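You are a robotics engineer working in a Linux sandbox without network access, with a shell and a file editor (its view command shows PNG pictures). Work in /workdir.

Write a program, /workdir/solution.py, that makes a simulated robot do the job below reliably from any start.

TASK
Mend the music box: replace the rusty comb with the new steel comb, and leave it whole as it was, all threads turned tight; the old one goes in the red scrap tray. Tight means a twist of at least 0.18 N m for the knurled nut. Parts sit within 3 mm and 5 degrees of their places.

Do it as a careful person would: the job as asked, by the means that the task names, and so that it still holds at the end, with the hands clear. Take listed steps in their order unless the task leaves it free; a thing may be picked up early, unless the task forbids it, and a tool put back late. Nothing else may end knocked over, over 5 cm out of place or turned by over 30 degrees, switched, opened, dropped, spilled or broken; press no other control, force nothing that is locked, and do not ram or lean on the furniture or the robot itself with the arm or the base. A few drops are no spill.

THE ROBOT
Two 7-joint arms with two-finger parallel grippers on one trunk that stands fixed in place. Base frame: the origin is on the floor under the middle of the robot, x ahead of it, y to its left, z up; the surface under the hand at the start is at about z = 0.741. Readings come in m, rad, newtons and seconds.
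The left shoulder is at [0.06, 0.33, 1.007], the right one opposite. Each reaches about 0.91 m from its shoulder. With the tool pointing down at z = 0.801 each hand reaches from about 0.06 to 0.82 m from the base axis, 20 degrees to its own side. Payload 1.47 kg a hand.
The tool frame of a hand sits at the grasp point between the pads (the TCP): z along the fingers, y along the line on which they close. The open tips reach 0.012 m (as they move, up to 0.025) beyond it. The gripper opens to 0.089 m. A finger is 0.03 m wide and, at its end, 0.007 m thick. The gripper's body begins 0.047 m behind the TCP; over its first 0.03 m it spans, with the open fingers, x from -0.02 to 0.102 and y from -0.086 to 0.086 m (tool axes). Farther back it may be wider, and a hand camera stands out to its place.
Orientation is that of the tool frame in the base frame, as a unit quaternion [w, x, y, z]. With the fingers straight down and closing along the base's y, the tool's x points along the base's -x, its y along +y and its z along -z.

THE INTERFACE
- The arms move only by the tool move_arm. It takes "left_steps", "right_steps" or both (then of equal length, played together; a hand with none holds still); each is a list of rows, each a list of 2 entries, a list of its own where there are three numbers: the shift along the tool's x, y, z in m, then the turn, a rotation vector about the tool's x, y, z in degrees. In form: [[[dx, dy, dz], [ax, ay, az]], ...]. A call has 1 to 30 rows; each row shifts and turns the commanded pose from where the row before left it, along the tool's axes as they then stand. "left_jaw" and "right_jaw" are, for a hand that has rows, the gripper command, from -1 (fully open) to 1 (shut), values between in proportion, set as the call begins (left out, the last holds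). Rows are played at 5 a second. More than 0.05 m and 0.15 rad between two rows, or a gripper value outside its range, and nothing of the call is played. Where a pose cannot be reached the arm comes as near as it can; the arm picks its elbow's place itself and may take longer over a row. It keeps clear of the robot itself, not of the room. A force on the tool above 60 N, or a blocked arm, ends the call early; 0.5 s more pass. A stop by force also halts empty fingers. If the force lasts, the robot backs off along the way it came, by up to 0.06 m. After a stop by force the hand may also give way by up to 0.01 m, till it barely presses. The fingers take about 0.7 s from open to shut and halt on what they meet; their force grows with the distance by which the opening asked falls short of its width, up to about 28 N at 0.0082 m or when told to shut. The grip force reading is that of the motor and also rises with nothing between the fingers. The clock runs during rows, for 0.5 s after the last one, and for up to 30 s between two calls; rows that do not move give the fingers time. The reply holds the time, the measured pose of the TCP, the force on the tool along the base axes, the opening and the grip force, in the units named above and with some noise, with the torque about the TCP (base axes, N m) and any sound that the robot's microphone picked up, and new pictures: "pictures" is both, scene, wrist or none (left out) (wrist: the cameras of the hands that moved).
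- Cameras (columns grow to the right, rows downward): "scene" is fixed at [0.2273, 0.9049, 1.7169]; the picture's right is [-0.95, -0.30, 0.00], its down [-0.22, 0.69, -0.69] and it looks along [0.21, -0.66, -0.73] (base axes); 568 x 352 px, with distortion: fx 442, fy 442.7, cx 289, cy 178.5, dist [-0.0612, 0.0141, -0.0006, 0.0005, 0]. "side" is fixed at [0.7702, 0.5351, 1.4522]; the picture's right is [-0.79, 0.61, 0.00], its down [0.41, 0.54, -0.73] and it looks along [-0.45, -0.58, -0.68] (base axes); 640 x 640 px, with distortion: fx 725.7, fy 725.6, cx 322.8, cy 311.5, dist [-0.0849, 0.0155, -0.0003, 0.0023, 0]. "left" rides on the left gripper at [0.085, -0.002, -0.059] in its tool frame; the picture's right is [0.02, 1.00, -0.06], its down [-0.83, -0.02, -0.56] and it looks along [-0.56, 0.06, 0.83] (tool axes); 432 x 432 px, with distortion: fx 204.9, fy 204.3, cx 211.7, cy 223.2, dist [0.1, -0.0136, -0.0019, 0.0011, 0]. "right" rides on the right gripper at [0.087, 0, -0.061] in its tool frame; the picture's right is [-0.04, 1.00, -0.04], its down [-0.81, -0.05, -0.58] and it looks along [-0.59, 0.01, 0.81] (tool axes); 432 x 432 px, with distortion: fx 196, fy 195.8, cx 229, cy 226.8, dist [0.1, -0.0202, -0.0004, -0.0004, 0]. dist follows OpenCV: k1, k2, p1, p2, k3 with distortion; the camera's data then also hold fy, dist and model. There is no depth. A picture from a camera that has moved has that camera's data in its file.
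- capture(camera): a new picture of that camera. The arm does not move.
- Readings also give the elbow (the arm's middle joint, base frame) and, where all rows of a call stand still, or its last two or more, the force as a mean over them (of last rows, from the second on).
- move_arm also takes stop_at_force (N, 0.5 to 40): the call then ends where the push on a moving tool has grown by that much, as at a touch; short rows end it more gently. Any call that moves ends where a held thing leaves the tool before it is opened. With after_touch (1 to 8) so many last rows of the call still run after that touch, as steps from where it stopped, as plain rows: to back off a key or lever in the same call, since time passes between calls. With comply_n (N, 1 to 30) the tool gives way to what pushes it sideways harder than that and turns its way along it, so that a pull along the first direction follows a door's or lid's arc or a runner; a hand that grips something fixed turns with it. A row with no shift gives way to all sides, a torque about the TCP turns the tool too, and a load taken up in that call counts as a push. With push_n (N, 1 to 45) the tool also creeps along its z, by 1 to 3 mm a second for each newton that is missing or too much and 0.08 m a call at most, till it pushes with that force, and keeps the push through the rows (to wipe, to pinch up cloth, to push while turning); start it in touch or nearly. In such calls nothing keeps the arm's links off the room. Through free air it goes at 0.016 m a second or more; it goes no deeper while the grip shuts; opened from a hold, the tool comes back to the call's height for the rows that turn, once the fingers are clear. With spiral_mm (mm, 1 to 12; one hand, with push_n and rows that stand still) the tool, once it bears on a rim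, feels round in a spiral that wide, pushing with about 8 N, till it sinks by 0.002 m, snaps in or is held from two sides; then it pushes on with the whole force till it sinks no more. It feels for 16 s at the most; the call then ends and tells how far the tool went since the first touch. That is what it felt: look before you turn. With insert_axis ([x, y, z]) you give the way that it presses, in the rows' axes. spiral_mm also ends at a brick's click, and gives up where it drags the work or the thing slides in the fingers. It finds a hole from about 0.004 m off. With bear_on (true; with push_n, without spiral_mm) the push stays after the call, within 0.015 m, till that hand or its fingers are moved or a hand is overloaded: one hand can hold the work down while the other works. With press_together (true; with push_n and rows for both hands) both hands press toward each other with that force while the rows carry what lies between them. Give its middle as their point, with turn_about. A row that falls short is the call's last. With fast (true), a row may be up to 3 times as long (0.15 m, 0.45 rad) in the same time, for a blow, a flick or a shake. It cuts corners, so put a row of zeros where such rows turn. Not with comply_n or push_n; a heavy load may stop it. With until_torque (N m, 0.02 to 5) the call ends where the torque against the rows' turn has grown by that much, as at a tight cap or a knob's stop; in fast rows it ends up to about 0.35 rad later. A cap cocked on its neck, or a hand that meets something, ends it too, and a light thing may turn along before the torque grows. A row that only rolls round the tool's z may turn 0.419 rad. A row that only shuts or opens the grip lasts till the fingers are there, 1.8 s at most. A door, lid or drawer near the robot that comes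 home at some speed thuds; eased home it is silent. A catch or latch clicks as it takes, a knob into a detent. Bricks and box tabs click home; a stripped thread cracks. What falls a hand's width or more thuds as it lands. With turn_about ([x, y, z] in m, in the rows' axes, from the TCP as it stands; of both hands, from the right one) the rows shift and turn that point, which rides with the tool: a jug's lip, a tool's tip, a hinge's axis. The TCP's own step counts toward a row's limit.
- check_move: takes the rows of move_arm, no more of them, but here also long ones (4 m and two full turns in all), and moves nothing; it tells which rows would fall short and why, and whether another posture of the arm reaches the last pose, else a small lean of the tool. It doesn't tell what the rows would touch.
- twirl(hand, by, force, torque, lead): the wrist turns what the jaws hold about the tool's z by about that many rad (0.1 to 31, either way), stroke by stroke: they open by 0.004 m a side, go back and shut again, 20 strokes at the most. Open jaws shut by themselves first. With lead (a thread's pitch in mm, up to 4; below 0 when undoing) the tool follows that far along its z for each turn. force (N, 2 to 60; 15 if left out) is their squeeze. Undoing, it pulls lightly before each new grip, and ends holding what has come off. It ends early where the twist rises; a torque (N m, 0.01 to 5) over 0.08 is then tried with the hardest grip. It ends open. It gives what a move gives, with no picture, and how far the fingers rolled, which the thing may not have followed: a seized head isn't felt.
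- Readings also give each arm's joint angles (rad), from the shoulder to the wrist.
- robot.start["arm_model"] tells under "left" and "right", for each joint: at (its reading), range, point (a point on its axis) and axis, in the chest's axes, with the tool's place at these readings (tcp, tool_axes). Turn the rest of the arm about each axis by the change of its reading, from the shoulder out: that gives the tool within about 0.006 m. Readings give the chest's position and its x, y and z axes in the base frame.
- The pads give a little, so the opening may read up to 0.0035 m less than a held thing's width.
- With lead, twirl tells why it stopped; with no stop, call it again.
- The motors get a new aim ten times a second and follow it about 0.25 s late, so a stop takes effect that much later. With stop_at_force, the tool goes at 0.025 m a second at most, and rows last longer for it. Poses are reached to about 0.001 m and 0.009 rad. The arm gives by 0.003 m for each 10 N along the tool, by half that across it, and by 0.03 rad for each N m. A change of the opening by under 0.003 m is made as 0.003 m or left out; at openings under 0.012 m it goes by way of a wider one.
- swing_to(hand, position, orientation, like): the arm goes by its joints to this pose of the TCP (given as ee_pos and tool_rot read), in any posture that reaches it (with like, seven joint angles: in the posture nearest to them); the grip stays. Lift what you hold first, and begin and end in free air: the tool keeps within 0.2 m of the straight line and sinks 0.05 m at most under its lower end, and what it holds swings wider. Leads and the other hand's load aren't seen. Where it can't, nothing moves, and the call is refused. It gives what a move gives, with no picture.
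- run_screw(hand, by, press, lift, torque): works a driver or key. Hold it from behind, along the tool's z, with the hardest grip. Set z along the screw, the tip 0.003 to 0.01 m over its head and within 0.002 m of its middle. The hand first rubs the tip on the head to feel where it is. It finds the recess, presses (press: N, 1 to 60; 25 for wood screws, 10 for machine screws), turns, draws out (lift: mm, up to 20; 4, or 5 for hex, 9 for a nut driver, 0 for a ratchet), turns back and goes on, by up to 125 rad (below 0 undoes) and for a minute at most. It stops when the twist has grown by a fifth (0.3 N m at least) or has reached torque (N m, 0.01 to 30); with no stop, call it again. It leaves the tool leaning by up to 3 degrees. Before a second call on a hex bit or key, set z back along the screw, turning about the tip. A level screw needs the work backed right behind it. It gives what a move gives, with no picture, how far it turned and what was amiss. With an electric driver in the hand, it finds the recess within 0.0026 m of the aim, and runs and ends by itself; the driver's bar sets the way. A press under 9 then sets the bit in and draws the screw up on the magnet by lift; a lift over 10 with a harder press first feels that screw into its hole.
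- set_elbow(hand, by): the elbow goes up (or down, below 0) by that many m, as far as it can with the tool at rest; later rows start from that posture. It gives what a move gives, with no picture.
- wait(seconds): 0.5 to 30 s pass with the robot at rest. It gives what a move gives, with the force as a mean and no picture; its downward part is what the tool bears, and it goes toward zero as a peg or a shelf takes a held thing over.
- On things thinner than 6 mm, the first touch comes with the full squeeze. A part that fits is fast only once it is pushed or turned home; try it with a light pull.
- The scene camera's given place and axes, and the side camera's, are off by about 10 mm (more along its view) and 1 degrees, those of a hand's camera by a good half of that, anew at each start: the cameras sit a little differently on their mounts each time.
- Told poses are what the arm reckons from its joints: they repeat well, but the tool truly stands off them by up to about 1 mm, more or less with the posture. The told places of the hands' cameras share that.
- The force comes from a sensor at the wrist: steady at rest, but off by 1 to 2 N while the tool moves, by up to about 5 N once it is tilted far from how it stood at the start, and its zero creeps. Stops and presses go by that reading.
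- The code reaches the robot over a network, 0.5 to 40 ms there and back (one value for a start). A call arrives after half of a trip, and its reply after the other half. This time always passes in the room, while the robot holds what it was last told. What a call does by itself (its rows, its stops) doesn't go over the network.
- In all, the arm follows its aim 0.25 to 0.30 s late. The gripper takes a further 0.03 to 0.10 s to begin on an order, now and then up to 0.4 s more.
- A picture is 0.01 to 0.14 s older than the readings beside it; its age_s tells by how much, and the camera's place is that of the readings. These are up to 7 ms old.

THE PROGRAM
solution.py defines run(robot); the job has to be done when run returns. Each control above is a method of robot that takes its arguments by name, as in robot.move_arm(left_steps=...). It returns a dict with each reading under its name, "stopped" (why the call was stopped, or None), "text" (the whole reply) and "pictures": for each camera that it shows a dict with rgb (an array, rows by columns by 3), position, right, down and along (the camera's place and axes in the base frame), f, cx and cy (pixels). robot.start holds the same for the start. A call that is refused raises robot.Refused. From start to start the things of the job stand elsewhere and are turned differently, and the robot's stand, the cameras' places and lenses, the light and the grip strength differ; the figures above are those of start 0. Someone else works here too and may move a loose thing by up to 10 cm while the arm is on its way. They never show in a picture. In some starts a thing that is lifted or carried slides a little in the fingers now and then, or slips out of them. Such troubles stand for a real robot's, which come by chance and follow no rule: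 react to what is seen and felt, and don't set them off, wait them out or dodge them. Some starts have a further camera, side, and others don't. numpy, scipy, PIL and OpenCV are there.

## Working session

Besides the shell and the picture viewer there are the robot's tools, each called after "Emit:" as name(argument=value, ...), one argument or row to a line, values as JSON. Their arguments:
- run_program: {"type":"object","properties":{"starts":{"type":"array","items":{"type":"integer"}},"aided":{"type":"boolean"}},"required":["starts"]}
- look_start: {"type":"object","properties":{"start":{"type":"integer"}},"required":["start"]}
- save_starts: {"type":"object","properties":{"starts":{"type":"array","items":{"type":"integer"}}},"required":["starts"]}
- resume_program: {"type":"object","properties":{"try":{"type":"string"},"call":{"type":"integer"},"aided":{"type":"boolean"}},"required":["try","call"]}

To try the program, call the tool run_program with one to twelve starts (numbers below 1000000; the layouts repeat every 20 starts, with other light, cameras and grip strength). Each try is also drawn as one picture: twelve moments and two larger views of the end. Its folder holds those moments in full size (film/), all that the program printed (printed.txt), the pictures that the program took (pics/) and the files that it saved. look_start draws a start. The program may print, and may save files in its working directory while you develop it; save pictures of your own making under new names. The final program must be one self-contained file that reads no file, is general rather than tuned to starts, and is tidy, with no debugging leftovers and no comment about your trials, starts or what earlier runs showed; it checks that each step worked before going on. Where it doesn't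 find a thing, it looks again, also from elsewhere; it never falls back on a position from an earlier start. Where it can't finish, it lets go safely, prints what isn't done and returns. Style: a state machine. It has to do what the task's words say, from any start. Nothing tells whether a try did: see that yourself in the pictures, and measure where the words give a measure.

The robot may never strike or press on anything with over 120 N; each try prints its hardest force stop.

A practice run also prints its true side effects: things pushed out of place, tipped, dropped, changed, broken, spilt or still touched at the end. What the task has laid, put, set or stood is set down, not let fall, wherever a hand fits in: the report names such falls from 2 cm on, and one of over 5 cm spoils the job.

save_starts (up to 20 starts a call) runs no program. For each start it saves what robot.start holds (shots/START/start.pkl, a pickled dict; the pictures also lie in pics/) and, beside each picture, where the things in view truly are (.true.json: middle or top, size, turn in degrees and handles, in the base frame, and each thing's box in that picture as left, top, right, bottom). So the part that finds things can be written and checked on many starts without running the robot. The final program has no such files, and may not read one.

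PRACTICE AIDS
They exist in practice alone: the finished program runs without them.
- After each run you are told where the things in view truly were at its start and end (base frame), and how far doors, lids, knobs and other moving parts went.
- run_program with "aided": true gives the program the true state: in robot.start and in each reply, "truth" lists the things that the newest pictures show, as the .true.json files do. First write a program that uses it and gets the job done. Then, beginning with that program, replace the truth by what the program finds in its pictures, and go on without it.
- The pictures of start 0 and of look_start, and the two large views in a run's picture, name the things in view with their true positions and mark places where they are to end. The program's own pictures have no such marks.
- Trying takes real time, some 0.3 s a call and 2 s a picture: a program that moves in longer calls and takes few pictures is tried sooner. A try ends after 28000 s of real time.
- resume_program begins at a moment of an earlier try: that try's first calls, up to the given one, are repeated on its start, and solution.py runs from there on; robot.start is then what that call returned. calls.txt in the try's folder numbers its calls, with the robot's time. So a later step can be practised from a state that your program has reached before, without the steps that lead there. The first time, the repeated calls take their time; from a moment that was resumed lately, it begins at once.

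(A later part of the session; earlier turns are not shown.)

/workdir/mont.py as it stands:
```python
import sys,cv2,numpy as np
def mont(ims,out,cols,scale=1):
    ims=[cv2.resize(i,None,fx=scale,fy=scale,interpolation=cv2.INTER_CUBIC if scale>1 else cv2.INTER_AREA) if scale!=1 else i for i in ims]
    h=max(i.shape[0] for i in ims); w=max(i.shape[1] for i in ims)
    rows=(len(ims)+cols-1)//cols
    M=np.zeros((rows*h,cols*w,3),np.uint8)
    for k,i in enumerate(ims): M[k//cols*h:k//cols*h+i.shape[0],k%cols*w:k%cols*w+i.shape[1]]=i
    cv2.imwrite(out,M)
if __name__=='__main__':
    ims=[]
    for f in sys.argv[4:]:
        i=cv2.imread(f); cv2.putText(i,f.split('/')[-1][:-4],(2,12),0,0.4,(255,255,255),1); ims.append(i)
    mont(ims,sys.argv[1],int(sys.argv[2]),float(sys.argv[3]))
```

```bash
cd /workdir
for s in 21 22 23 31; do echo == $s; sed -e 's/stopped in row \([0-9]*\) ([a-z]* hand): the force.*/force row \1/' -e 's/ e \[[^]]*\] er \[[^]]*\]//' -e 's/ T \[[^]]*\]//' -e 's/j7 [-0-9.]*//' runs/006_start$s/printed.txt | grep -v -E '^( t |back|touch)' | cut -c1-200 | uniq | head -22; done; grep -h touch runs/006_start*/printed.txt | awk '{print $2, $8}' | tr -d ']' | awk '{printf "%.1f ", ($2-$1)*1000}'
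```

```text
== 21
    steel comb [([0.541, 0.128, 0.748], 25.0, 0)]
at steel t 47.3 p [0.5474 0.1135 0.7712] F [0.1, 0.0, 0.1] w 0.0344 0.0  stop  
grip t 48.7 p [0.5473 0.1136 0.7714] F [-1.1, 0.6, 2.0] w 0.0179 28.0  stop  
lift t 53.0 p [0.5469 0.1133 0.9108] F [0.2, 0.0, -3.0] w 0.0179 27.8  stop  
    steel comb [([0.541, 0.128, 0.888], 25.0, 0)]
carry t 56.1 p [0.3281 0.0107 0.901 ] F [0.2, 0.0, -2.6] w 0.0179 28.1  stop  
    steel comb [([0.313, 0.016, 0.878], 74.0, 0)]
    steel comb [([0.541, 0.129, 0.878], 25.0, 0)]
set t 63.8 p [0.5474 0.1133 0.771 ] F [-0.3, 0.4, -2.4] w 0.0179 27.7  stop force row 8
    steel comb [([0.541, 0.128, 0.748], 25.0, 0)]
at steel t 73.4 p [0.5472 0.1133 0.7717] F [-0.1, 0.2, 0.0] w 0.0336 0.1  stop  
grip t 75.1 p [0.5471 0.1134 0.7716] F [-0.3, 0.4, 0.7] w 0.0179 27.6  stop  
lift t 78.0 p [0.547  0.1135 0.8391] F [-0.1, 0.1, -0.1] w 0.0 22.5  stop stopped in row 8 (left hand): the held thing left the tool; the comman 
    steel comb [([0.543, 0.125, 0.748], 27.0, 0)]
carry t 81.1 p [0.3277 0.0106 0.9018] F [-0.2, 0.0, 0.1] w 0.0 22.4  stop  
    steel comb [([0.543, 0.125, 0.748], 27.0, 0)]
set t 87.8 p [0.5466 0.1128 0.7784] F [-0.1, 0.0, 0.2] w 0.0 22.4  stop force row 5
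    steel comb [([0.544, 0.121, 0.748], 32.0, 0)]
at steel t 97.4 p [0.5514 0.1074 0.7711] F [0.3, -0.2, 0.2] w 0.0339 0.1  stop  
grip t 98.8 p [0.5509 0.1074 0.7708] F [-0.7, -0.1, -0.2] w 0.0179 28.0  stop  
lift t 103.1 p [0.5511 0.1076 0.9106] F [-0.1, -0.1, -3.0] w 0.0179 28.2  stop  
    steel comb [([0.543, 0.122, 0.887], 32.0, 0)]
== 22
    steel comb [([0.526, 0.273, 0.753], 34.0, 0)]
at steel t 50.2 p [0.5336 0.2596 0.775 ] F [-0.3, -0.3, 0.1] w 0.034 0.0  stop  
grip t 51.8 p [0.5337 0.2596 0.7751] F [-0.6, -0.3, 0.0] w 0.0168 27.6  stop  
lift t 56.1 p [0.5337 0.26   0.9147] F [-0.2, -0.3, -1.8] w 0.0168 27.8  stop  
    steel comb [([0.526, 0.273, 0.892], 34.0, 0)]
carry t 59.6 p [ 0.5218 -0.0197  0.9047] F [-0.2, 0.2, -1.3] w 0.0168 27.8  stop  
    steel comb [([0.508, -0.027, 0.879], 120.0, 0)]
    steel comb [([0.526, 0.273, 0.878], 34.0, 0)]
set t 66.8 p [0.5343 0.2592 0.779 ] F [-0.1, 0.1, -1.7] w 0.0168 27.9  stop force row 5
    steel comb [([0.526, 0.272, 0.753], 34.0, 0)]
at steel t 76.6 p [0.5339 0.259  0.7759] F [0.0, -0.2, 0.6] w 0.0336 0.2  stop  
grip t 77.9 p [0.5338 0.259  0.7759] F [0.0, -0.5, 0.4] w 0.0168 28.2  stop  
lift t 82.2 p [0.5337 0.2594 0.9164] F [0.1, 0.0, -1.6] w 0.0168 28.0  stop  
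    steel comb [([0.526, 0.272, 0.893], 34.0, 0)]
carry t 85.7 p [ 0.522  -0.0191  0.906 ] F [0.2, 0.1, -1.3] w 0.0168 27.7  stop  
    steel comb [([0.508, -0.026, 0.883], 120.0, 0)]
    steel comb [([0.526, 0.272, 0.883], 34.0, 0)]
set t 93.4 p [0.5344 0.2587 0.7759] F [0.0, 0.0, -0.6] w 0.0168 28.5  stop force row 8
    steel comb [([0.527, 0.272, 0.753], 34.0, 0)]
at steel t 103.0 p [0.5346 0.2585 0.7762] F [-0.2, 0.0, 0.5] w 0.0336 0.0  stop  
grip t 104.6 p [0.5346 0.2585 0.7765] F [-0.2, 0.0, 0.5] w 0.0 22.5  stop  
lift t 108.9 p [0.5353 0.2591 0.9156] F [0.1, 0.0, 0.2] w 0.0 22.9  stop  
== 23
    steel comb [([0.565, 0.326, 0.751], -80.0, 0)]
at steel t 48.4 p [0.5475 0.3227 0.7732] F [-0.5, -0.1, 0.4] w 0.0336 0.1  stop  
grip t 50.0 p [0.5475 0.3228 0.7732] F [-0.8, -0.3, 1.1] w 0.0191 27.8  stop  
lift t 54.3 p [0.5472 0.3226 0.9126] F [-0.1, -0.3, -2.8] w 0.0191 27.9  stop  
    steel comb [([0.564, 0.326, 0.89], -80.0, 0)]
carry t 57.9 p [0.4525 0.0335 0.9033] F [-0.4, 0.1, -2.9] w 0.0191 27.5  stop  
    steel comb [([0.469, 0.035, 0.88], -88.0, 0)]
    steel comb [([0.564, 0.326, 0.88], -80.0, 0)]
set t 66.6 p [0.5466 0.3217 0.773 ] F [-0.3, 0.1, -2.3] w 0.0191 27.8  stop force row 7
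    steel comb [([0.564, 0.325, 0.751], -80.0, 0)]
at steel t 76.8 p [0.5456 0.3208 0.7733] F [-0.7, 0.2, 0.3] w 0.034 0.0  stop  
grip t 78.4 p [0.5459 0.3208 0.7737] F [0.3, -0.3, 0.4] w 0.0191 28.0  stop  
lift t 81.6 p [0.5459 0.3215 0.8646] F [-0.1, -0.1, 0.2] w 0.0 22.6  stop stopped in row 10 (left hand): the held thing left the tool; the comma 
    steel comb [([0.564, 0.324, 0.751], -80.0, 0)]
carry t 85.9 p [0.4517 0.0332 0.9043] F [-0.3, 0.2, 0.2] w 0.0 22.2  stop  
    steel comb [([0.564, 0.324, 0.751], -80.0, 0)]
set t 92.9 p [0.5456 0.3224 0.7818] F [-1.0, 0.0, 0.5] w 0.0 22.7  stop force row 3
    steel comb [([0.564, 0.324, 0.751], -80.0, 0)]
at steel t 102.7 p [0.5453 0.3211 0.7734] F [-0.5, 0.2, 0.7] w 0.034 0.1  stop  
grip t 104.1 p [0.5457 0.321  0.7737] F [-1.0, -0.6, 1.1] w 0.0191 27.5  stop  
lift t 106.4 p [0.546  0.3211 0.8228] F [-0.6, -0.1, 0.2] w 0.0 22.6  stop stopped in row 6 (left hand): the held thing left the tool; the comman 
    steel comb [([0.565, 0.326, 0.751], -80.0, 0)]
== 31
    steel comb [([0.457, 0.284, 0.746], 121.0, 0)]
at steel t 50.2 p [0.4703 0.2925 0.7693] F [-0.1, 0.1, 0.0] w 0.0338 0.0  stop  
grip t 51.8 p [0.4702 0.2927 0.7696] F [-0.2, 0.4, 1.6] w 0.0182 27.7  stop  
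lift t 56.1 p [0.4702 0.2931 0.909 ] F [0.0, 0.0, -2.5] w 0.0182 27.3  stop  
    steel comb [([0.456, 0.284, 0.885], 121.0, 0)]
carry t 58.2 p [0.4879 0.1799 0.9059] F [0.0, 0.1, 0.1] w 0.0 22.2  stop stopped in row 5 (left hand): the held thing left the tool; the comman ['heard: thud']
    steel comb [([0.459, 0.217, 0.746], 107.0, 0)]
set t 66.2 p [0.384  0.2292 0.7641] F [0.2, 0.2, -0.2] w 0.0 23.0  stop force row 10
    steel comb [([0.459, 0.217, 0.746], 107.0, 0)]
at steel t 76.3 p [0.445  0.192  0.7688] F [0.1, 0.1, 0.2] w 0.0338 0.1  stop  
grip t 77.9 p [0.445  0.192  0.7688] F [0.1, 0.1, 0.3] w 0.0 22.4  stop  
lift t 82.2 p [0.4452 0.1925 0.9088] F [0.2, 0.0, 0.1] w 0.0 22.7  stop  
    steel comb [([0.459, 0.217, 0.746], 107.0, 0)]
carry t 85.9 p [0.7201 0.0711 0.8977] F [0.5, 0.3, 0.4] w 0.0 22.8  stop  ['left hand out of reach, approached as far as the arm can: row 11 (row 11: the arm is stretched; short by 0.024 m and 0.087 r
    steel comb [([0.459, 0.217, 0.746], 107.0, 0)]
set t 94.4 p [0.4131 0.1777 0.764 ] F [0.0, 0.1, 0.5] w 0.0 22.4  stop force row 10
    steel comb [([0.459, 0.217, 0.746], 107.0, 0)]
at steel t 104.1 p [0.4132 0.1773 0.7692] F [0.0, 0.2, 0.3] w 0.0338 0.1  stop  
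grip t 105.7 p [0.413  0.1773 0.7691] F [0.0, 0.4, 0.2] w 0.0 23.3  stop  
lift t 110.0 p [0.4133 0.1774 0.9094] F [0.3, 0.4, 0.1] w 0.0 23.0  stop  
    steel comb [([0.459, 0.217, 0.746], 107.0, 0)]
carry t 113.6 p [0.72   0.071  0.8991] F [0.0, -0.2, 0.4] w 0.0 23.1  stop  
2.1 0.2 1.2 -860.9 1.6 1.2 -891.9 -890.5 0.9 0.9 1.8 0.5 -0.3 0.2 -932.0 -939.3 3.1 2.0 2.4 1.2 1.7 1.3 0.4 -0.4 
```

```bash
cd /workdir
cat > vis0.py <<'EOF'
import numpy as np, cv2, pickle, glob
from scipy.spatial.transform import Rotation as Rot
np.set_printoptions(precision=4,suppress=True,linewidth=200)
class View:
    def __init__(s,pic,p=None,R=None):
        s.rgb=pic['rgb']; s.K=(pic['f'],pic.get('fy',pic['f']),pic['cx'],pic['cy']); s.dist=np.array(pic['dist'])
        s.c=np.array(pic['position']); A=np.array([pic['right'],pic['down'],pic['along']]).T
        U,_,Vt=np.linalg.svd(A); s.A=U@Vt; s.p=p; s.R=R
    def project(s,P):
        Q=(P-s.c)@s.A; z=np.maximum(Q[...,2],1e-3); x=Q[...,0]/z; y=Q[...,1]/z
        k1,k2,p1,p2,k3=s.dist; r2=np.minimum(x*x+y*y,3.0); g=1+r2*(k1+r2*(k2+r2*k3))
        return np.stack([s.K[0]*(x*g+2*p1*x*y+p2*(r2+2*x*x))+s.K[2],s.K[1]*(y*g+p1*(r2+2*y*y)+2*p2*x*y)+s.K[3]],-1)
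    def top(s,c,yaw,half,res):
        u=np.arange(-half[0],half[0],res); v=np.arange(-half[1],half[1],res)
        U,V=np.meshgrid(u,v); f=np.array([np.cos(yaw),np.sin(yaw),0]); l=np.array([-f[1],f[0],0])
        uv=s.project(c-V[...,None]*f-U[...,None]*l).astype(np.float32)
        return cv2.remap(s.rgb,uv[...,0],uv[...,1],cv2.INTER_CUBIC)
def load(n): return pickle.load(open(glob.glob(f'runs/006_start{n}/data.pkl')[0],'rb'))
S=[21,22,23,25,26,27,28,31,32,36,38,39]
def truth(D):
    T={}
    for d in D[:10]:
        for t in d.get('truth',[]):
            if 'centre' in t: T.setdefault(t['name'],{})[tuple(t['centre'])]=t
    box=list(T['cylinder music box'].values())[0]; nuts=[np.array(k) for k in T['knurled nut']][:2]
    return dict(box=box,nuts=nuts,s=box['size'][0]/0.26,z0=box['foot_top_z'][0],b=np.radians(box['yaw']+90),m=(nuts[0]+nuts[1])/2,T=T)
EOF
python3 - <<'EOF'
from vis0 import *
from mont import mont
ims=[]
for n in S:
    D=load(n); T=truth(D); d=[d for d in D if d['tag']=='high'][0]
    c=T['m'].copy(); c[2]=T['z0']+0.035*T['s']; c+=0.03*np.array([np.cos(T['b']),np.sin(T['b']),0])
    ims.append(View(d['pic']).top(c,T['b'],(0.16*T['s'],0.11*T['s']),0.00065*T['s'])[...,::-1].copy())
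mont(ims,'v/a.png',4)
EOF
```

```text
(no output)
```

View /workdir/v/a.png

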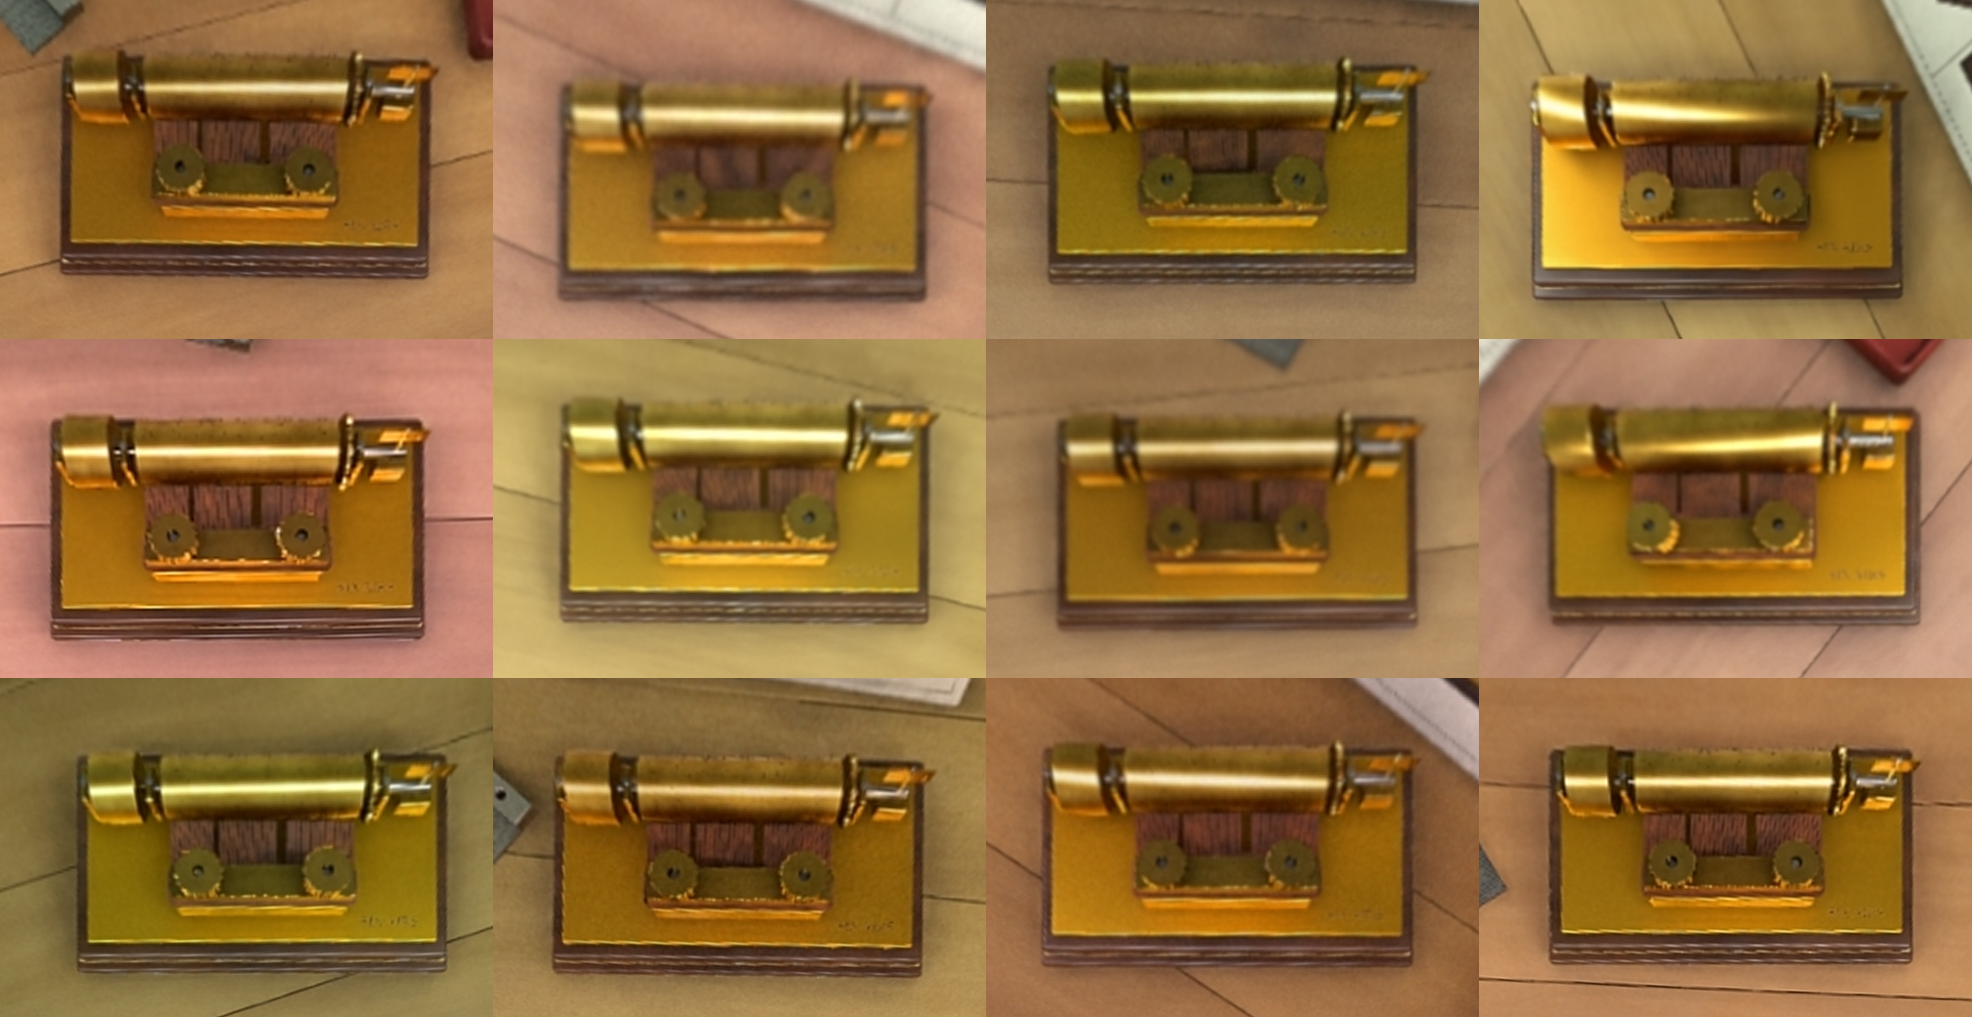

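```bash
cd /workdir && ls && cat dev0.py && cat vis0.py && cat runs/005_start0/solution.py
```

```text
__pycache__
dev0.py
mont.py
pics
runs
shots
solution.py
start0
v
vis0.py
import numpy as np, pickle, os, time
from scipy.spatial.transform import Rotation as Rot
np.set_printoptions(precision=4,suppress=True,linewidth=200)
def down(yaw):
    c,s=np.cos(yaw),np.sin(yaw)
    return np.array([[c,-s,0],[s,c,0],[0,0,1]])@np.diag([-1.,1,-1])
def wrap(a): return (a+np.pi)%(2*np.pi)-np.pi
class Arm:
    def __init__(s,robot,name):
        s.r=robot; s.n=name; s.sg=1 if name=='left' else -1; s.last=robot.start; s.sync()
    def get(s,k): return s.last[s.n+'_'+k]
    @property
    def p(s): return np.array(s.get('ee_pos'))
    @property
    def R(s):
        q=s.get('tool_rot'); return Rot.from_quat([q[1],q[2],q[3],q[0]]).as_matrix()
    def sync(s):
        s.cp=s.p; s.cR=s.R
        y=np.arctan2(-s.cR[0,1],s.cR[1,1]); g=s.sg*(s.get('joint angles')[6]+2.4)
        s.yaw=g+wrap(y-g)
    def rows(s,p,yaw,step=0.03,turn=0.14):
        p0,R0=s.cp,s.cR
        tilt=Rot.from_matrix(down(s.yaw).T@R0).as_rotvec()
        n=int(max(1,np.ceil(np.linalg.norm(p-p0)/step),np.ceil((abs(yaw-s.yaw)+np.linalg.norm(tilt))/turn)))
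        out=[];Rk=R0
        for k in range(1,n+1):
            Rn=down(s.yaw+(yaw-s.yaw)*k/n)@Rot.from_rotvec(tilt*(1-k/n)).as_matrix()
            out.append([list(map(float,Rk.T@(p-p0)/n)),list(map(float,np.degrees(Rot.from_matrix(Rk.T@Rn).as_rotvec())))])
            Rk=Rn
        return out
    def play(s,rows,jaw=None,**kw):
        if jaw is not None: kw[s.n+'_jaw']=float(jaw)
        s.last=s.r.move_arm(**{s.n+'_steps':rows},**kw); return s.last
    def go(s,p,yaw=None,step=0.03,**kw):
        p=np.array(p,float); yaw=s.yaw if yaw is None else yaw
        rows=s.rows(p,yaw,step)
        while len(rows)>30:
            s.play(rows[:30]); rows=rows[30:]
        r=s.play(rows,**kw)
        p0=s.cp; s.cp=p; s.cR=down(yaw); s.yaw=yaw
        if r['stopped']:
            d=(p-p0)/np.linalg.norm(p-p0); s.cp=p0+d*(d@(s.p-p0))
        return r
    def fine(s,p=None,yaw=None,**kw):
        p=s.cp if p is None else np.array(p,float); yaw=s.yaw if yaw is None else yaw
        s.go(p,yaw,**{k:v for k,v in kw.items() if k!='pictures'})
        for i in range(4):
            s.still(2); e=s.p-p; er=np.degrees(Rot.from_matrix(s.R@s.cR.T).as_rotvec())
            print('      fine',i,(e*1e3).round(1),er.round(2))
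            if np.abs(e).max()<0.00025 and np.abs(er).max()<0.2: break
            s.cp=s.p; s.cR=s.R; s.yaw=yaw+wrap(np.arctan2(-s.cR[0,1],s.cR[1,1])-yaw); s.go(p,yaw)
        if 'pictures' in kw: s.still(1,pictures=kw['pictures'])
    def by(s,d,**kw): return s.go(s.cp+d,**kw)
    def still(s,n=1,**kw): return s.play([[[0,0,0],[0,0,0]]]*n,**kw)
    def twirl(s,**kw):
        s.last=s.r.twirl(hand=s.n,**kw); s.sync(); return s.last
    def extra(s): return [l for l in s.last['text'].split('\n') if not l.startswith(('left_','right_','chest','t:'))]
    def show(s,tag=''):
        print(tag,'t',s.last['t'],'p',s.p,'e',((s.p-s.cp)*1e3).round(1),'er',np.degrees(Rot.from_matrix(s.R@s.cR.T).as_rotvec()).round(1),'F',s.get('contact_force'),'T',s.get('ft_torque'),'w',s.get('grip_width'),s.get('grasp_force'),'j7',s.get('joint angles')[6],'stop',(s.last['stopped'] or '')[:70],[e for e in s.extra() if not e.startswith(('stopped','left j','right j'))] or '')
def things(r,name): return [t for t in r['truth'] if t['name']==name]
def tr(r,name): print('   ',name,[(t['centre'],t['yaw'],t['tilt']) for t in things(r,name) if 'centre' in t])
def jaw_for(w): return float(np.clip(1-2*w/0.089,-1,1))
import numpy as np, cv2, pickle, glob
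from scipy.spatial.transform import Rotation as Rot
np.set_printoptions(precision=4,suppress=True,linewidth=200)
class View:
    def __init__(s,pic,p=None,R=None):
        s.rgb=pic['rgb']; s.K=(pic['f'],pic.get('fy',pic['f']),pic['cx'],pic['cy']); s.dist=np.array(pic['dist'])
        s.c=np.array(pic['position']); A=np.array([pic['right'],pic['down'],pic['along']]).T
        U,_,Vt=np.linalg.svd(A); s.A=U@Vt; s.p=p; s.R=R
    def project(s,P):
        Q=(P-s.c)@s.A; z=np.maximum(Q[...,2],1e-3); x=Q[...,0]/z; y=Q[...,1]/z
        k1,k2,p1,p2,k3=s.dist; r2=np.minimum(x*x+y*y,3.0); g=1+r2*(k1+r2*(k2+r2*k3))
        return np.stack([s.K[0]*(x*g+2*p1*x*y+p2*(r2+2*x*x))+s.K[2],s.K[1]*(y*g+p1*(r2+2*y*y)+2*p2*x*y)+s.K[3]],-1)
    def top(s,c,yaw,half,res):
        u=np.arange(-half[0],half[0],res); v=np.arange(-half[1],half[1],res)
        U,V=np.meshgrid(u,v); f=np.array([np.cos(yaw),np.sin(yaw),0]); l=np.array([-f[1],f[0],0])
        uv=s.project(c-V[...,None]*f-U[...,None]*l).astype(np.float32)
        return cv2.remap(s.rgb,uv[...,0],uv[...,1],cv2.INTER_CUBIC)
def load(n): return pickle.load(open(glob.glob(f'runs/006_start{n}/data.pkl')[0],'rb'))
S=[21,22,23,25,26,27,28,31,32,36,38,39]
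def truth(D):
    T={}
    for d in D[:10]:
        for t in d.get('truth',[]):
            if 'centre' in t: T.setdefault(t['name'],{})[tuple(t['centre'])]=t
    box=list(T['cylinder music box'].values())[0]; nuts=[np.array(k) for k in T['knurled nut']][:2]
    return dict(box=box,nuts=nuts,s=box['size'][0]/0.26,z0=box['foot_top_z'][0],b=np.radians(box['yaw']+90),m=(nuts[0]+nuts[1])/2,T=T)
import sys,os
sys.path.insert(0,'/workdir')
from dev0 import *
TIP=0.0247
def run(robot):
    L=Arm(robot,'left'); Rr=Arm(robot,'right')
    st=robot.start
    nuts=things(st,'knurled nut'); box=things(st,'cylinder music box')[0]; bar=things(st,'brass clamp bar')[0]
    comb=things(st,'steel comb')[0]; tray=things(st,'red scrap tray')[0]
    s=box['size'][0]/0.26; z0=box['foot_top_z'][0]
    a,b=[np.array(n['centre']) for n in nuts]
    mid=(a+b)/2; yaw=np.radians(box['yaw']+90); Y=yaw+np.pi/2
    up=np.array([0,0,1.])
    Rr.go([0.35,-0.35,1.05])
    park=[np.array([0.30,-0.05,z0]),np.array([0.30,-0.12,z0]),np.array([0.45,0.30,z0])]
    for k,n in enumerate((a,b)):
        L.go(n+[0,0,0.1],Y,jaw=jaw_for(0.04)); L.fine(n+[0,0,0.05],Y,jaw=jaw_for(0.04))
        L.go(n+[0,0,TIP-0.003],step=0.01); L.show('down')
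        for i in range(5):
            L.twirl(by=-31,force=20,lead=-1.1); L.show('twirl')
            if L.last['stopped']: break
        L.by([0,0,0.04],step=0.005); L.show('lift')
        L.go(park[k]+[0,0,0.15],np.pi/2)
        L.fine(park[k]+[0,0,0.04]); L.show()
        L.go(park[k]+[0,0,0.02],step=0.002,stop_at_force=3); L.show('set')
        L.still(2,jaw=jaw_for(0.045)); L.by([0,0,0.05],pictures='wrist'); tr(L.last,'knurled nut'); L.by([0,0,0.1])
    m=np.array([mid[0],mid[1],z0])
    L.fine(m+up*0.13,Y,jaw=jaw_for(0.03),pictures='wrist')
    L.go(m+up*(0.065*s+0.0025+TIP),step=0.01,pictures='wrist'); L.show('at bar')
    L.still(3,jaw=1,pictures='wrist'); L.show('grip bar')
    L.by(up*0.03,step=0.003,pictures='wrist'); L.show('lift bar'); tr(L.last,'brass clamp bar')
    L.by(up*0.05)
    L.go(park[2]+[0,0,0.15],np.pi/2); L.still(4); L.show(); print(L.get('mean force'))
    L.fine(park[2]+[0,0,0.04])
    L.go(park[2]+[0,0,0.02],step=0.002,stop_at_force=3); L.show('set')
    L.still(2,jaw=jaw_for(0.035)); L.by([0,0,0.05],pictures='wrist'); tr(L.last,'brass clamp bar'); L.go([0.35,0.35,1.0],0.3)
    Rr.go(m+up*0.2,yaw-np.pi/2); Rr.fine(m+up*0.13,yaw-np.pi/2,jaw=jaw_for(0.03),pictures='wrist'); Rr.show()
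    Rr.go(m+up*(0.053*s+0.005+TIP),step=0.01,pictures='wrist'); Rr.show('at comb')
    Rr.still(3,jaw=1,pictures='wrist'); Rr.show('grip comb')
    Rr.by(up*0.04,step=0.003,pictures='wrist'); Rr.show('lift comb'); tr(Rr.last,'rusty comb')
    Rr.by(up*0.05)
    t=np.array(tray['top']); ty=np.radians(tray['yaw']+90)
    t=t-0.016*np.array([np.cos(ty),np.sin(ty),0])
    Rr.go(t+up*0.15,ty-np.pi/2,pictures='wrist'); Rr.still(4); Rr.show(); print(Rr.get('mean force'))
    Rr.go(t+up*0.04); Rr.go(t+up*0.02,step=0.002,stop_at_force=3); Rr.show('set')
    Rr.still(2,jaw=jaw_for(0.035)); Rr.by([0,0,0.1],pictures='wrist'); tr(Rr.last,'rusty comb'); Rr.go([0.35,-0.35,1.05],0)
    L.go(m+up*0.2,Y); L.go(m+up*0.12,Y,pictures='wrist'); L.by(up*0.1)
    cy=np.radians(comb['yaw']+90); c=np.array(comb['centre'])-0.016*s*np.array([np.cos(cy),np.sin(cy),0]); c[2]=z0
    L.go(c+up*0.2,cy+np.pi/2,jaw=jaw_for(0.03)); L.fine(c+up*0.06,pictures='wrist')
    L.go(c+up*(0.005+TIP),step=0.01,pictures='wrist'); L.show('at steel')
    L.still(3,jaw=1,pictures='wrist'); L.show('grip')
    L.by(up*0.16,step=0.01,pictures='wrist'); L.show('lift'); tr(L.last,'steel comb')
    L.go(m+up*0.16,Y); L.fine(m+up*(0.095*s+0.005+TIP),step=0.01,pictures='wrist'); L.show('over'); tr(L.last,'steel comb')
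    L.go(m+up*(0.050*s+0.005+TIP),step=0.002,stop_at_force=5,pictures='wrist'); L.show('in'); tr(L.last,'steel comb')
    L.still(2,jaw=jaw_for(0.03)); L.by([0,0,0.05],pictures='wrist'); tr(L.last,'steel comb'); L.by(up*0.05)
    L.go(park[2]+up*0.15,np.pi/2); L.fine(park[2]+up*0.05);L.go(park[2]+up*(0.0025+TIP),step=0.01); L.still(3,jaw=1); L.show('bar')
    L.by(up*0.16); L.go(m+up*0.16,Y); L.fine(m+up*(0.095*s+0.0025+TIP),step=0.01,pictures='wrist'); L.show('over'); tr(L.last,'brass clamp bar')
    L.go(m+up*(0.060*s+0.0025+TIP),step=0.002,stop_at_force=5,pictures='wrist'); L.show('in'); tr(L.last,'brass clamp bar')
    L.still(2,jaw=jaw_for(0.03)); L.by([0,0,0.05],pictures='wrist'); tr(L.last,'brass clamp bar'); L.by(up*0.05)
    for k,n in enumerate((a,b)):
        L.go(park[k]+up*0.15,np.pi/2,jaw=jaw_for(0.04)); L.fine(park[k]+up*0.05); L.go(park[k]+up*(0.005+TIP),step=0.01); L.still(3,jaw=1); L.show('nut')
        L.by(up*0.16); q=np.array([n[0],n[1],z0]); L.go(q+up*0.16,Y); L.fine(q+up*(0.092*s+0.005+TIP),step=0.01,pictures='wrist'); L.show('over'); tr(L.last,'knurled nut')
        L.go(q+up*(0.070*s+0.005+TIP),step=0.002,stop_at_force=5,pictures='wrist'); L.show('on'); tr(L.last,'knurled nut')
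        for i in range(5):
            L.twirl(by=31,force=20,lead=1.1,torque=0.25); L.show('twirl'); print(L.last['stopped'])
            r=robot.capture(camera='left'); tr(r,'knurled nut'); tr(r,'cylinder music box')
            if L.last['stopped']: break
        L.by(up*0.07)
    L.go([0.35,0.35,1.0],0.3,pictures='both')
```

```bash
cd /workdir && cat solution.py && ls runs runs/005_start0 && ls runs/005_start0/pics | head -150 | tr '\n' ' '
```

```text
import sys,os
sys.path.insert(0,'/workdir')
from dev0 import *
TIP=0.0247
def run(robot):
    L=Arm(robot,'left'); Rr=Arm(robot,'right')
    st=robot.start; D=[]
    def snap(A,tag):
        r=A.still(1,pictures='wrist')
        D.append(dict(tag=tag,hand=A.n,pic=r['pictures'][A.n],p=A.p,R=A.R,w=A.get('grip_width'),truth=r['truth'],F=A.get('contact_force'),T=A.get('ft_torque'),t=r['t']))
        return r
    nuts=things(st,'knurled nut'); box=things(st,'cylinder music box')[0]
    comb=things(st,'steel comb')[0]
    s=box['size'][0]/0.26; z0=box['foot_top_z'][0]
    a,b=[np.array(n['centre']) for n in nuts]
    mid=(a+b)/2; yaw=np.radians(box['yaw']+90); Y=yaw+np.pi/2
    up=np.array([0,0,1.]); m=np.array([mid[0],mid[1],z0])
    Rr.go([0.38,-0.2,1.10],0); L.go([0.38,0.2,1.10],0); snap(L,'survey'); snap(Rr,'survey')
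    Rr.go([0.30,-0.42,1.05],0)
    L.go(m+up*0.28,max(yaw,-0.3)); snap(L,'high')
    for dy,h,back in ((-60,0.19,0.03),(0,0.21,0.0),(0,0.16,0.03),(0,0.14,0.0),(60,0.16,0.05),(120,0.21,0.06),(120,0.15,0.02)):
        y=Y+np.radians(dy)
        L.go(m+up*h+back*np.array([np.cos(y),np.sin(y),0]),y,jaw=-1); snap(L,'cal')
    L.go(m+up*0.15,Y,jaw=0.9)
    for q,h in ((a,0.09),(m,0.074)):
        q=np.array([q[0],q[1],z0]); L.go(q+up*(0.095*s+0.03)); L.go(q+up*(h*s+0.03)); L.go(q+up*(h*s+0.015),step=0.001,stop_at_force=3); L.show('touch %.4f'%(z0+h*s+0.0245))
        D.append(dict(tag='touch',p=L.p,F=L.get('contact_force'))); L.go(q+up*0.15)
    L.go(m+up*0.2,jaw=jaw_for(0.034))
    for rep in range(3):
        comb=things(robot.capture(camera='scene'),'steel comb') or [comb]; comb=comb[0]
        cy=np.radians(comb['yaw']+90); c=np.array(comb['centre'])-0.016*s*np.array([np.cos(cy),np.sin(cy),0]); c[2]=z0
        g=cy+np.pi/2; g=(g+0.3)%np.pi-0.3
        L.go(c+up*0.2,g,jaw=jaw_for(0.034)); r=snap(L,'comb high'); tr(r,'steel comb')
        L.go(c+up*0.08); r=snap(L,'comb hover'); tr(r,'steel comb')
        now=things(r,'steel comb')
        if not now or np.linalg.norm(np.array(now[0]['centre'])-comb['centre'])>0.003 or now[0]['tilt']>5: print('MOVED'); L.go(c+up*0.2); continue
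        L.go(c+up*(0.005+TIP),step=0.005,stop_at_force=8); L.show('at steel')
        L.still(3,jaw=1); L.show('grip'); snap(L,'grip')
        L.by(up*0.14,step=0.01); L.show('lift'); r=snap(L,'lift'); tr(r,'steel comb')
        L.go(m+up*0.16,Y); L.show('carry'); r=snap(L,'carry'); tr(r,'steel comb')
        L.go(c+up*0.16,g); L.show('back'); r=snap(L,'back'); tr(r,'steel comb')
        L.go(c+up*0.04); L.go(c+up*0.02,step=0.002,stop_at_force=3); L.show('set')
        L.still(2,jaw=jaw_for(0.034)); L.by(up*0.18)
    L.go([0.30,0.42,1.05],0.5)
    Rr.go(m+up*0.25,yaw-np.pi/2)
    for dy,h,back in ((60,0.19,0.03),(0,0.21,0.0),(0,0.14,0.0),(-60,0.16,0.05),(-120,0.18,0.04)):
        y=yaw-np.pi/2+np.radians(dy)
        Rr.go(m+up*h+back*np.array([np.cos(y),np.sin(y),0]),y,jaw=-1); snap(Rr,'cal'); Rr.show()
    pickle.dump(D,open('data.pkl','wb'))
runs:
002_start0
003_start0
004_start0
005_start0
006_start21
006_start22
006_start23
006_start25
006_start26
006_start27
006_start28
006_start31
006_start32
006_start36
006_start38
006_start39

runs/005_start0:
calls.txt
film
film.png
pics
printed.txt
solution.py
000_left.json 000_left.png 000_right.json 000_right.png 000_scene.json 000_scene.png 000_side.json 000_side.png 035_left.json 035_left.png 066_left.json 066_left.png 078_left.json 078_left.png 079_left.json 079_left.png 080_left.json 080_left.png 081_left.json 081_left.png 094_left.json 094_left.png 107_right.json 107_right.png 108_right.json 108_right.png 109_right.json 109_right.png 110_right.json 110_right.png 112_right.json 112_right.png 117_right.json 117_right.png 121_left.json 121_left.png 133_left.json 133_left.png 134_left.json 134_left.png 135_left.json 135_left.png 136_left.json 136_left.png 148_left.json 148_left.png 149_left.json 149_left.png 151_left.json 151_left.png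 177_left.json 177_left.png 178_left.json 178_left.png 180_left.json 180_left.png 205_left.json 205_left.png 206_left.json 206_left.png 209_left.json 209_left.png 212_left.json 212_left.png 215_left.json 215_left.png 240_left.json 240_left.png 241_left.json 241_left.png 244_left.json 244_left.png 247_left.json 247_left.png 250_left.json 250_left.png 252_left.json 252_left.png 252_scene.json 252_scene.png 
```

View /workdir/start0/pics/000_side.png

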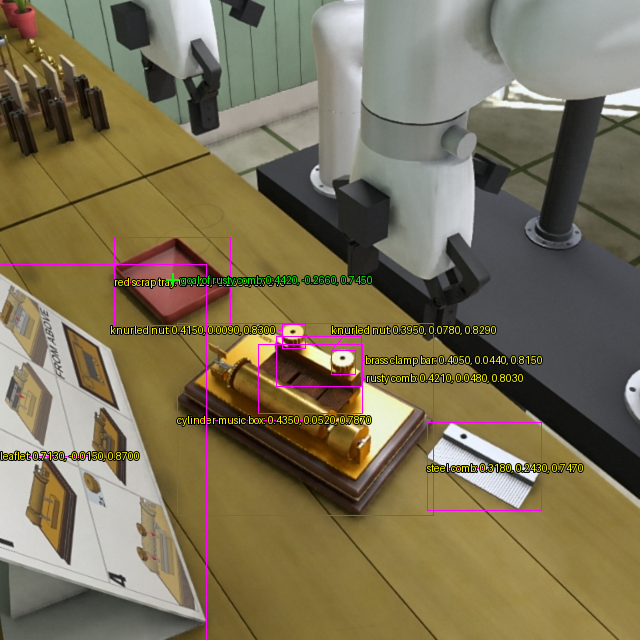

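```bash
cd /workdir && cat mont.py && python3 - <<'E'
from vis0 import *
from mont import mont
ims=[]
for n in S[:6]:
    D=load(n)
    for d in D:
        if d['tag']=='survey': ims.append(d['pic']['rgb'])
mont(ims,'v/a.png',4,1)
E
```

```text
import sys,cv2,numpy as np
def mont(ims,out,cols,scale=1):
    ims=[cv2.resize(i,None,fx=scale,fy=scale,interpolation=cv2.INTER_CUBIC if scale>1 else cv2.INTER_AREA) if scale!=1 else i for i in ims]
    h=max(i.shape[0] for i in ims); w=max(i.shape[1] for i in ims)
    rows=(len(ims)+cols-1)//cols
    M=np.zeros((rows*h,cols*w,3),np.uint8)
    for k,i in enumerate(ims): M[k//cols*h:k//cols*h+i.shape[0],k%cols*w:k%cols*w+i.shape[1]]=i
    cv2.imwrite(out,M)
if __name__=='__main__':
    ims=[]
    for f in sys.argv[4:]:
        i=cv2.imread(f); cv2.putText(i,f.split('/')[-1][:-4],(2,12),0,0.4,(255,255,255),1); ims.append(i)
    mont(ims,sys.argv[1],int(sys.argv[2]),float(sys.argv[3]))
```

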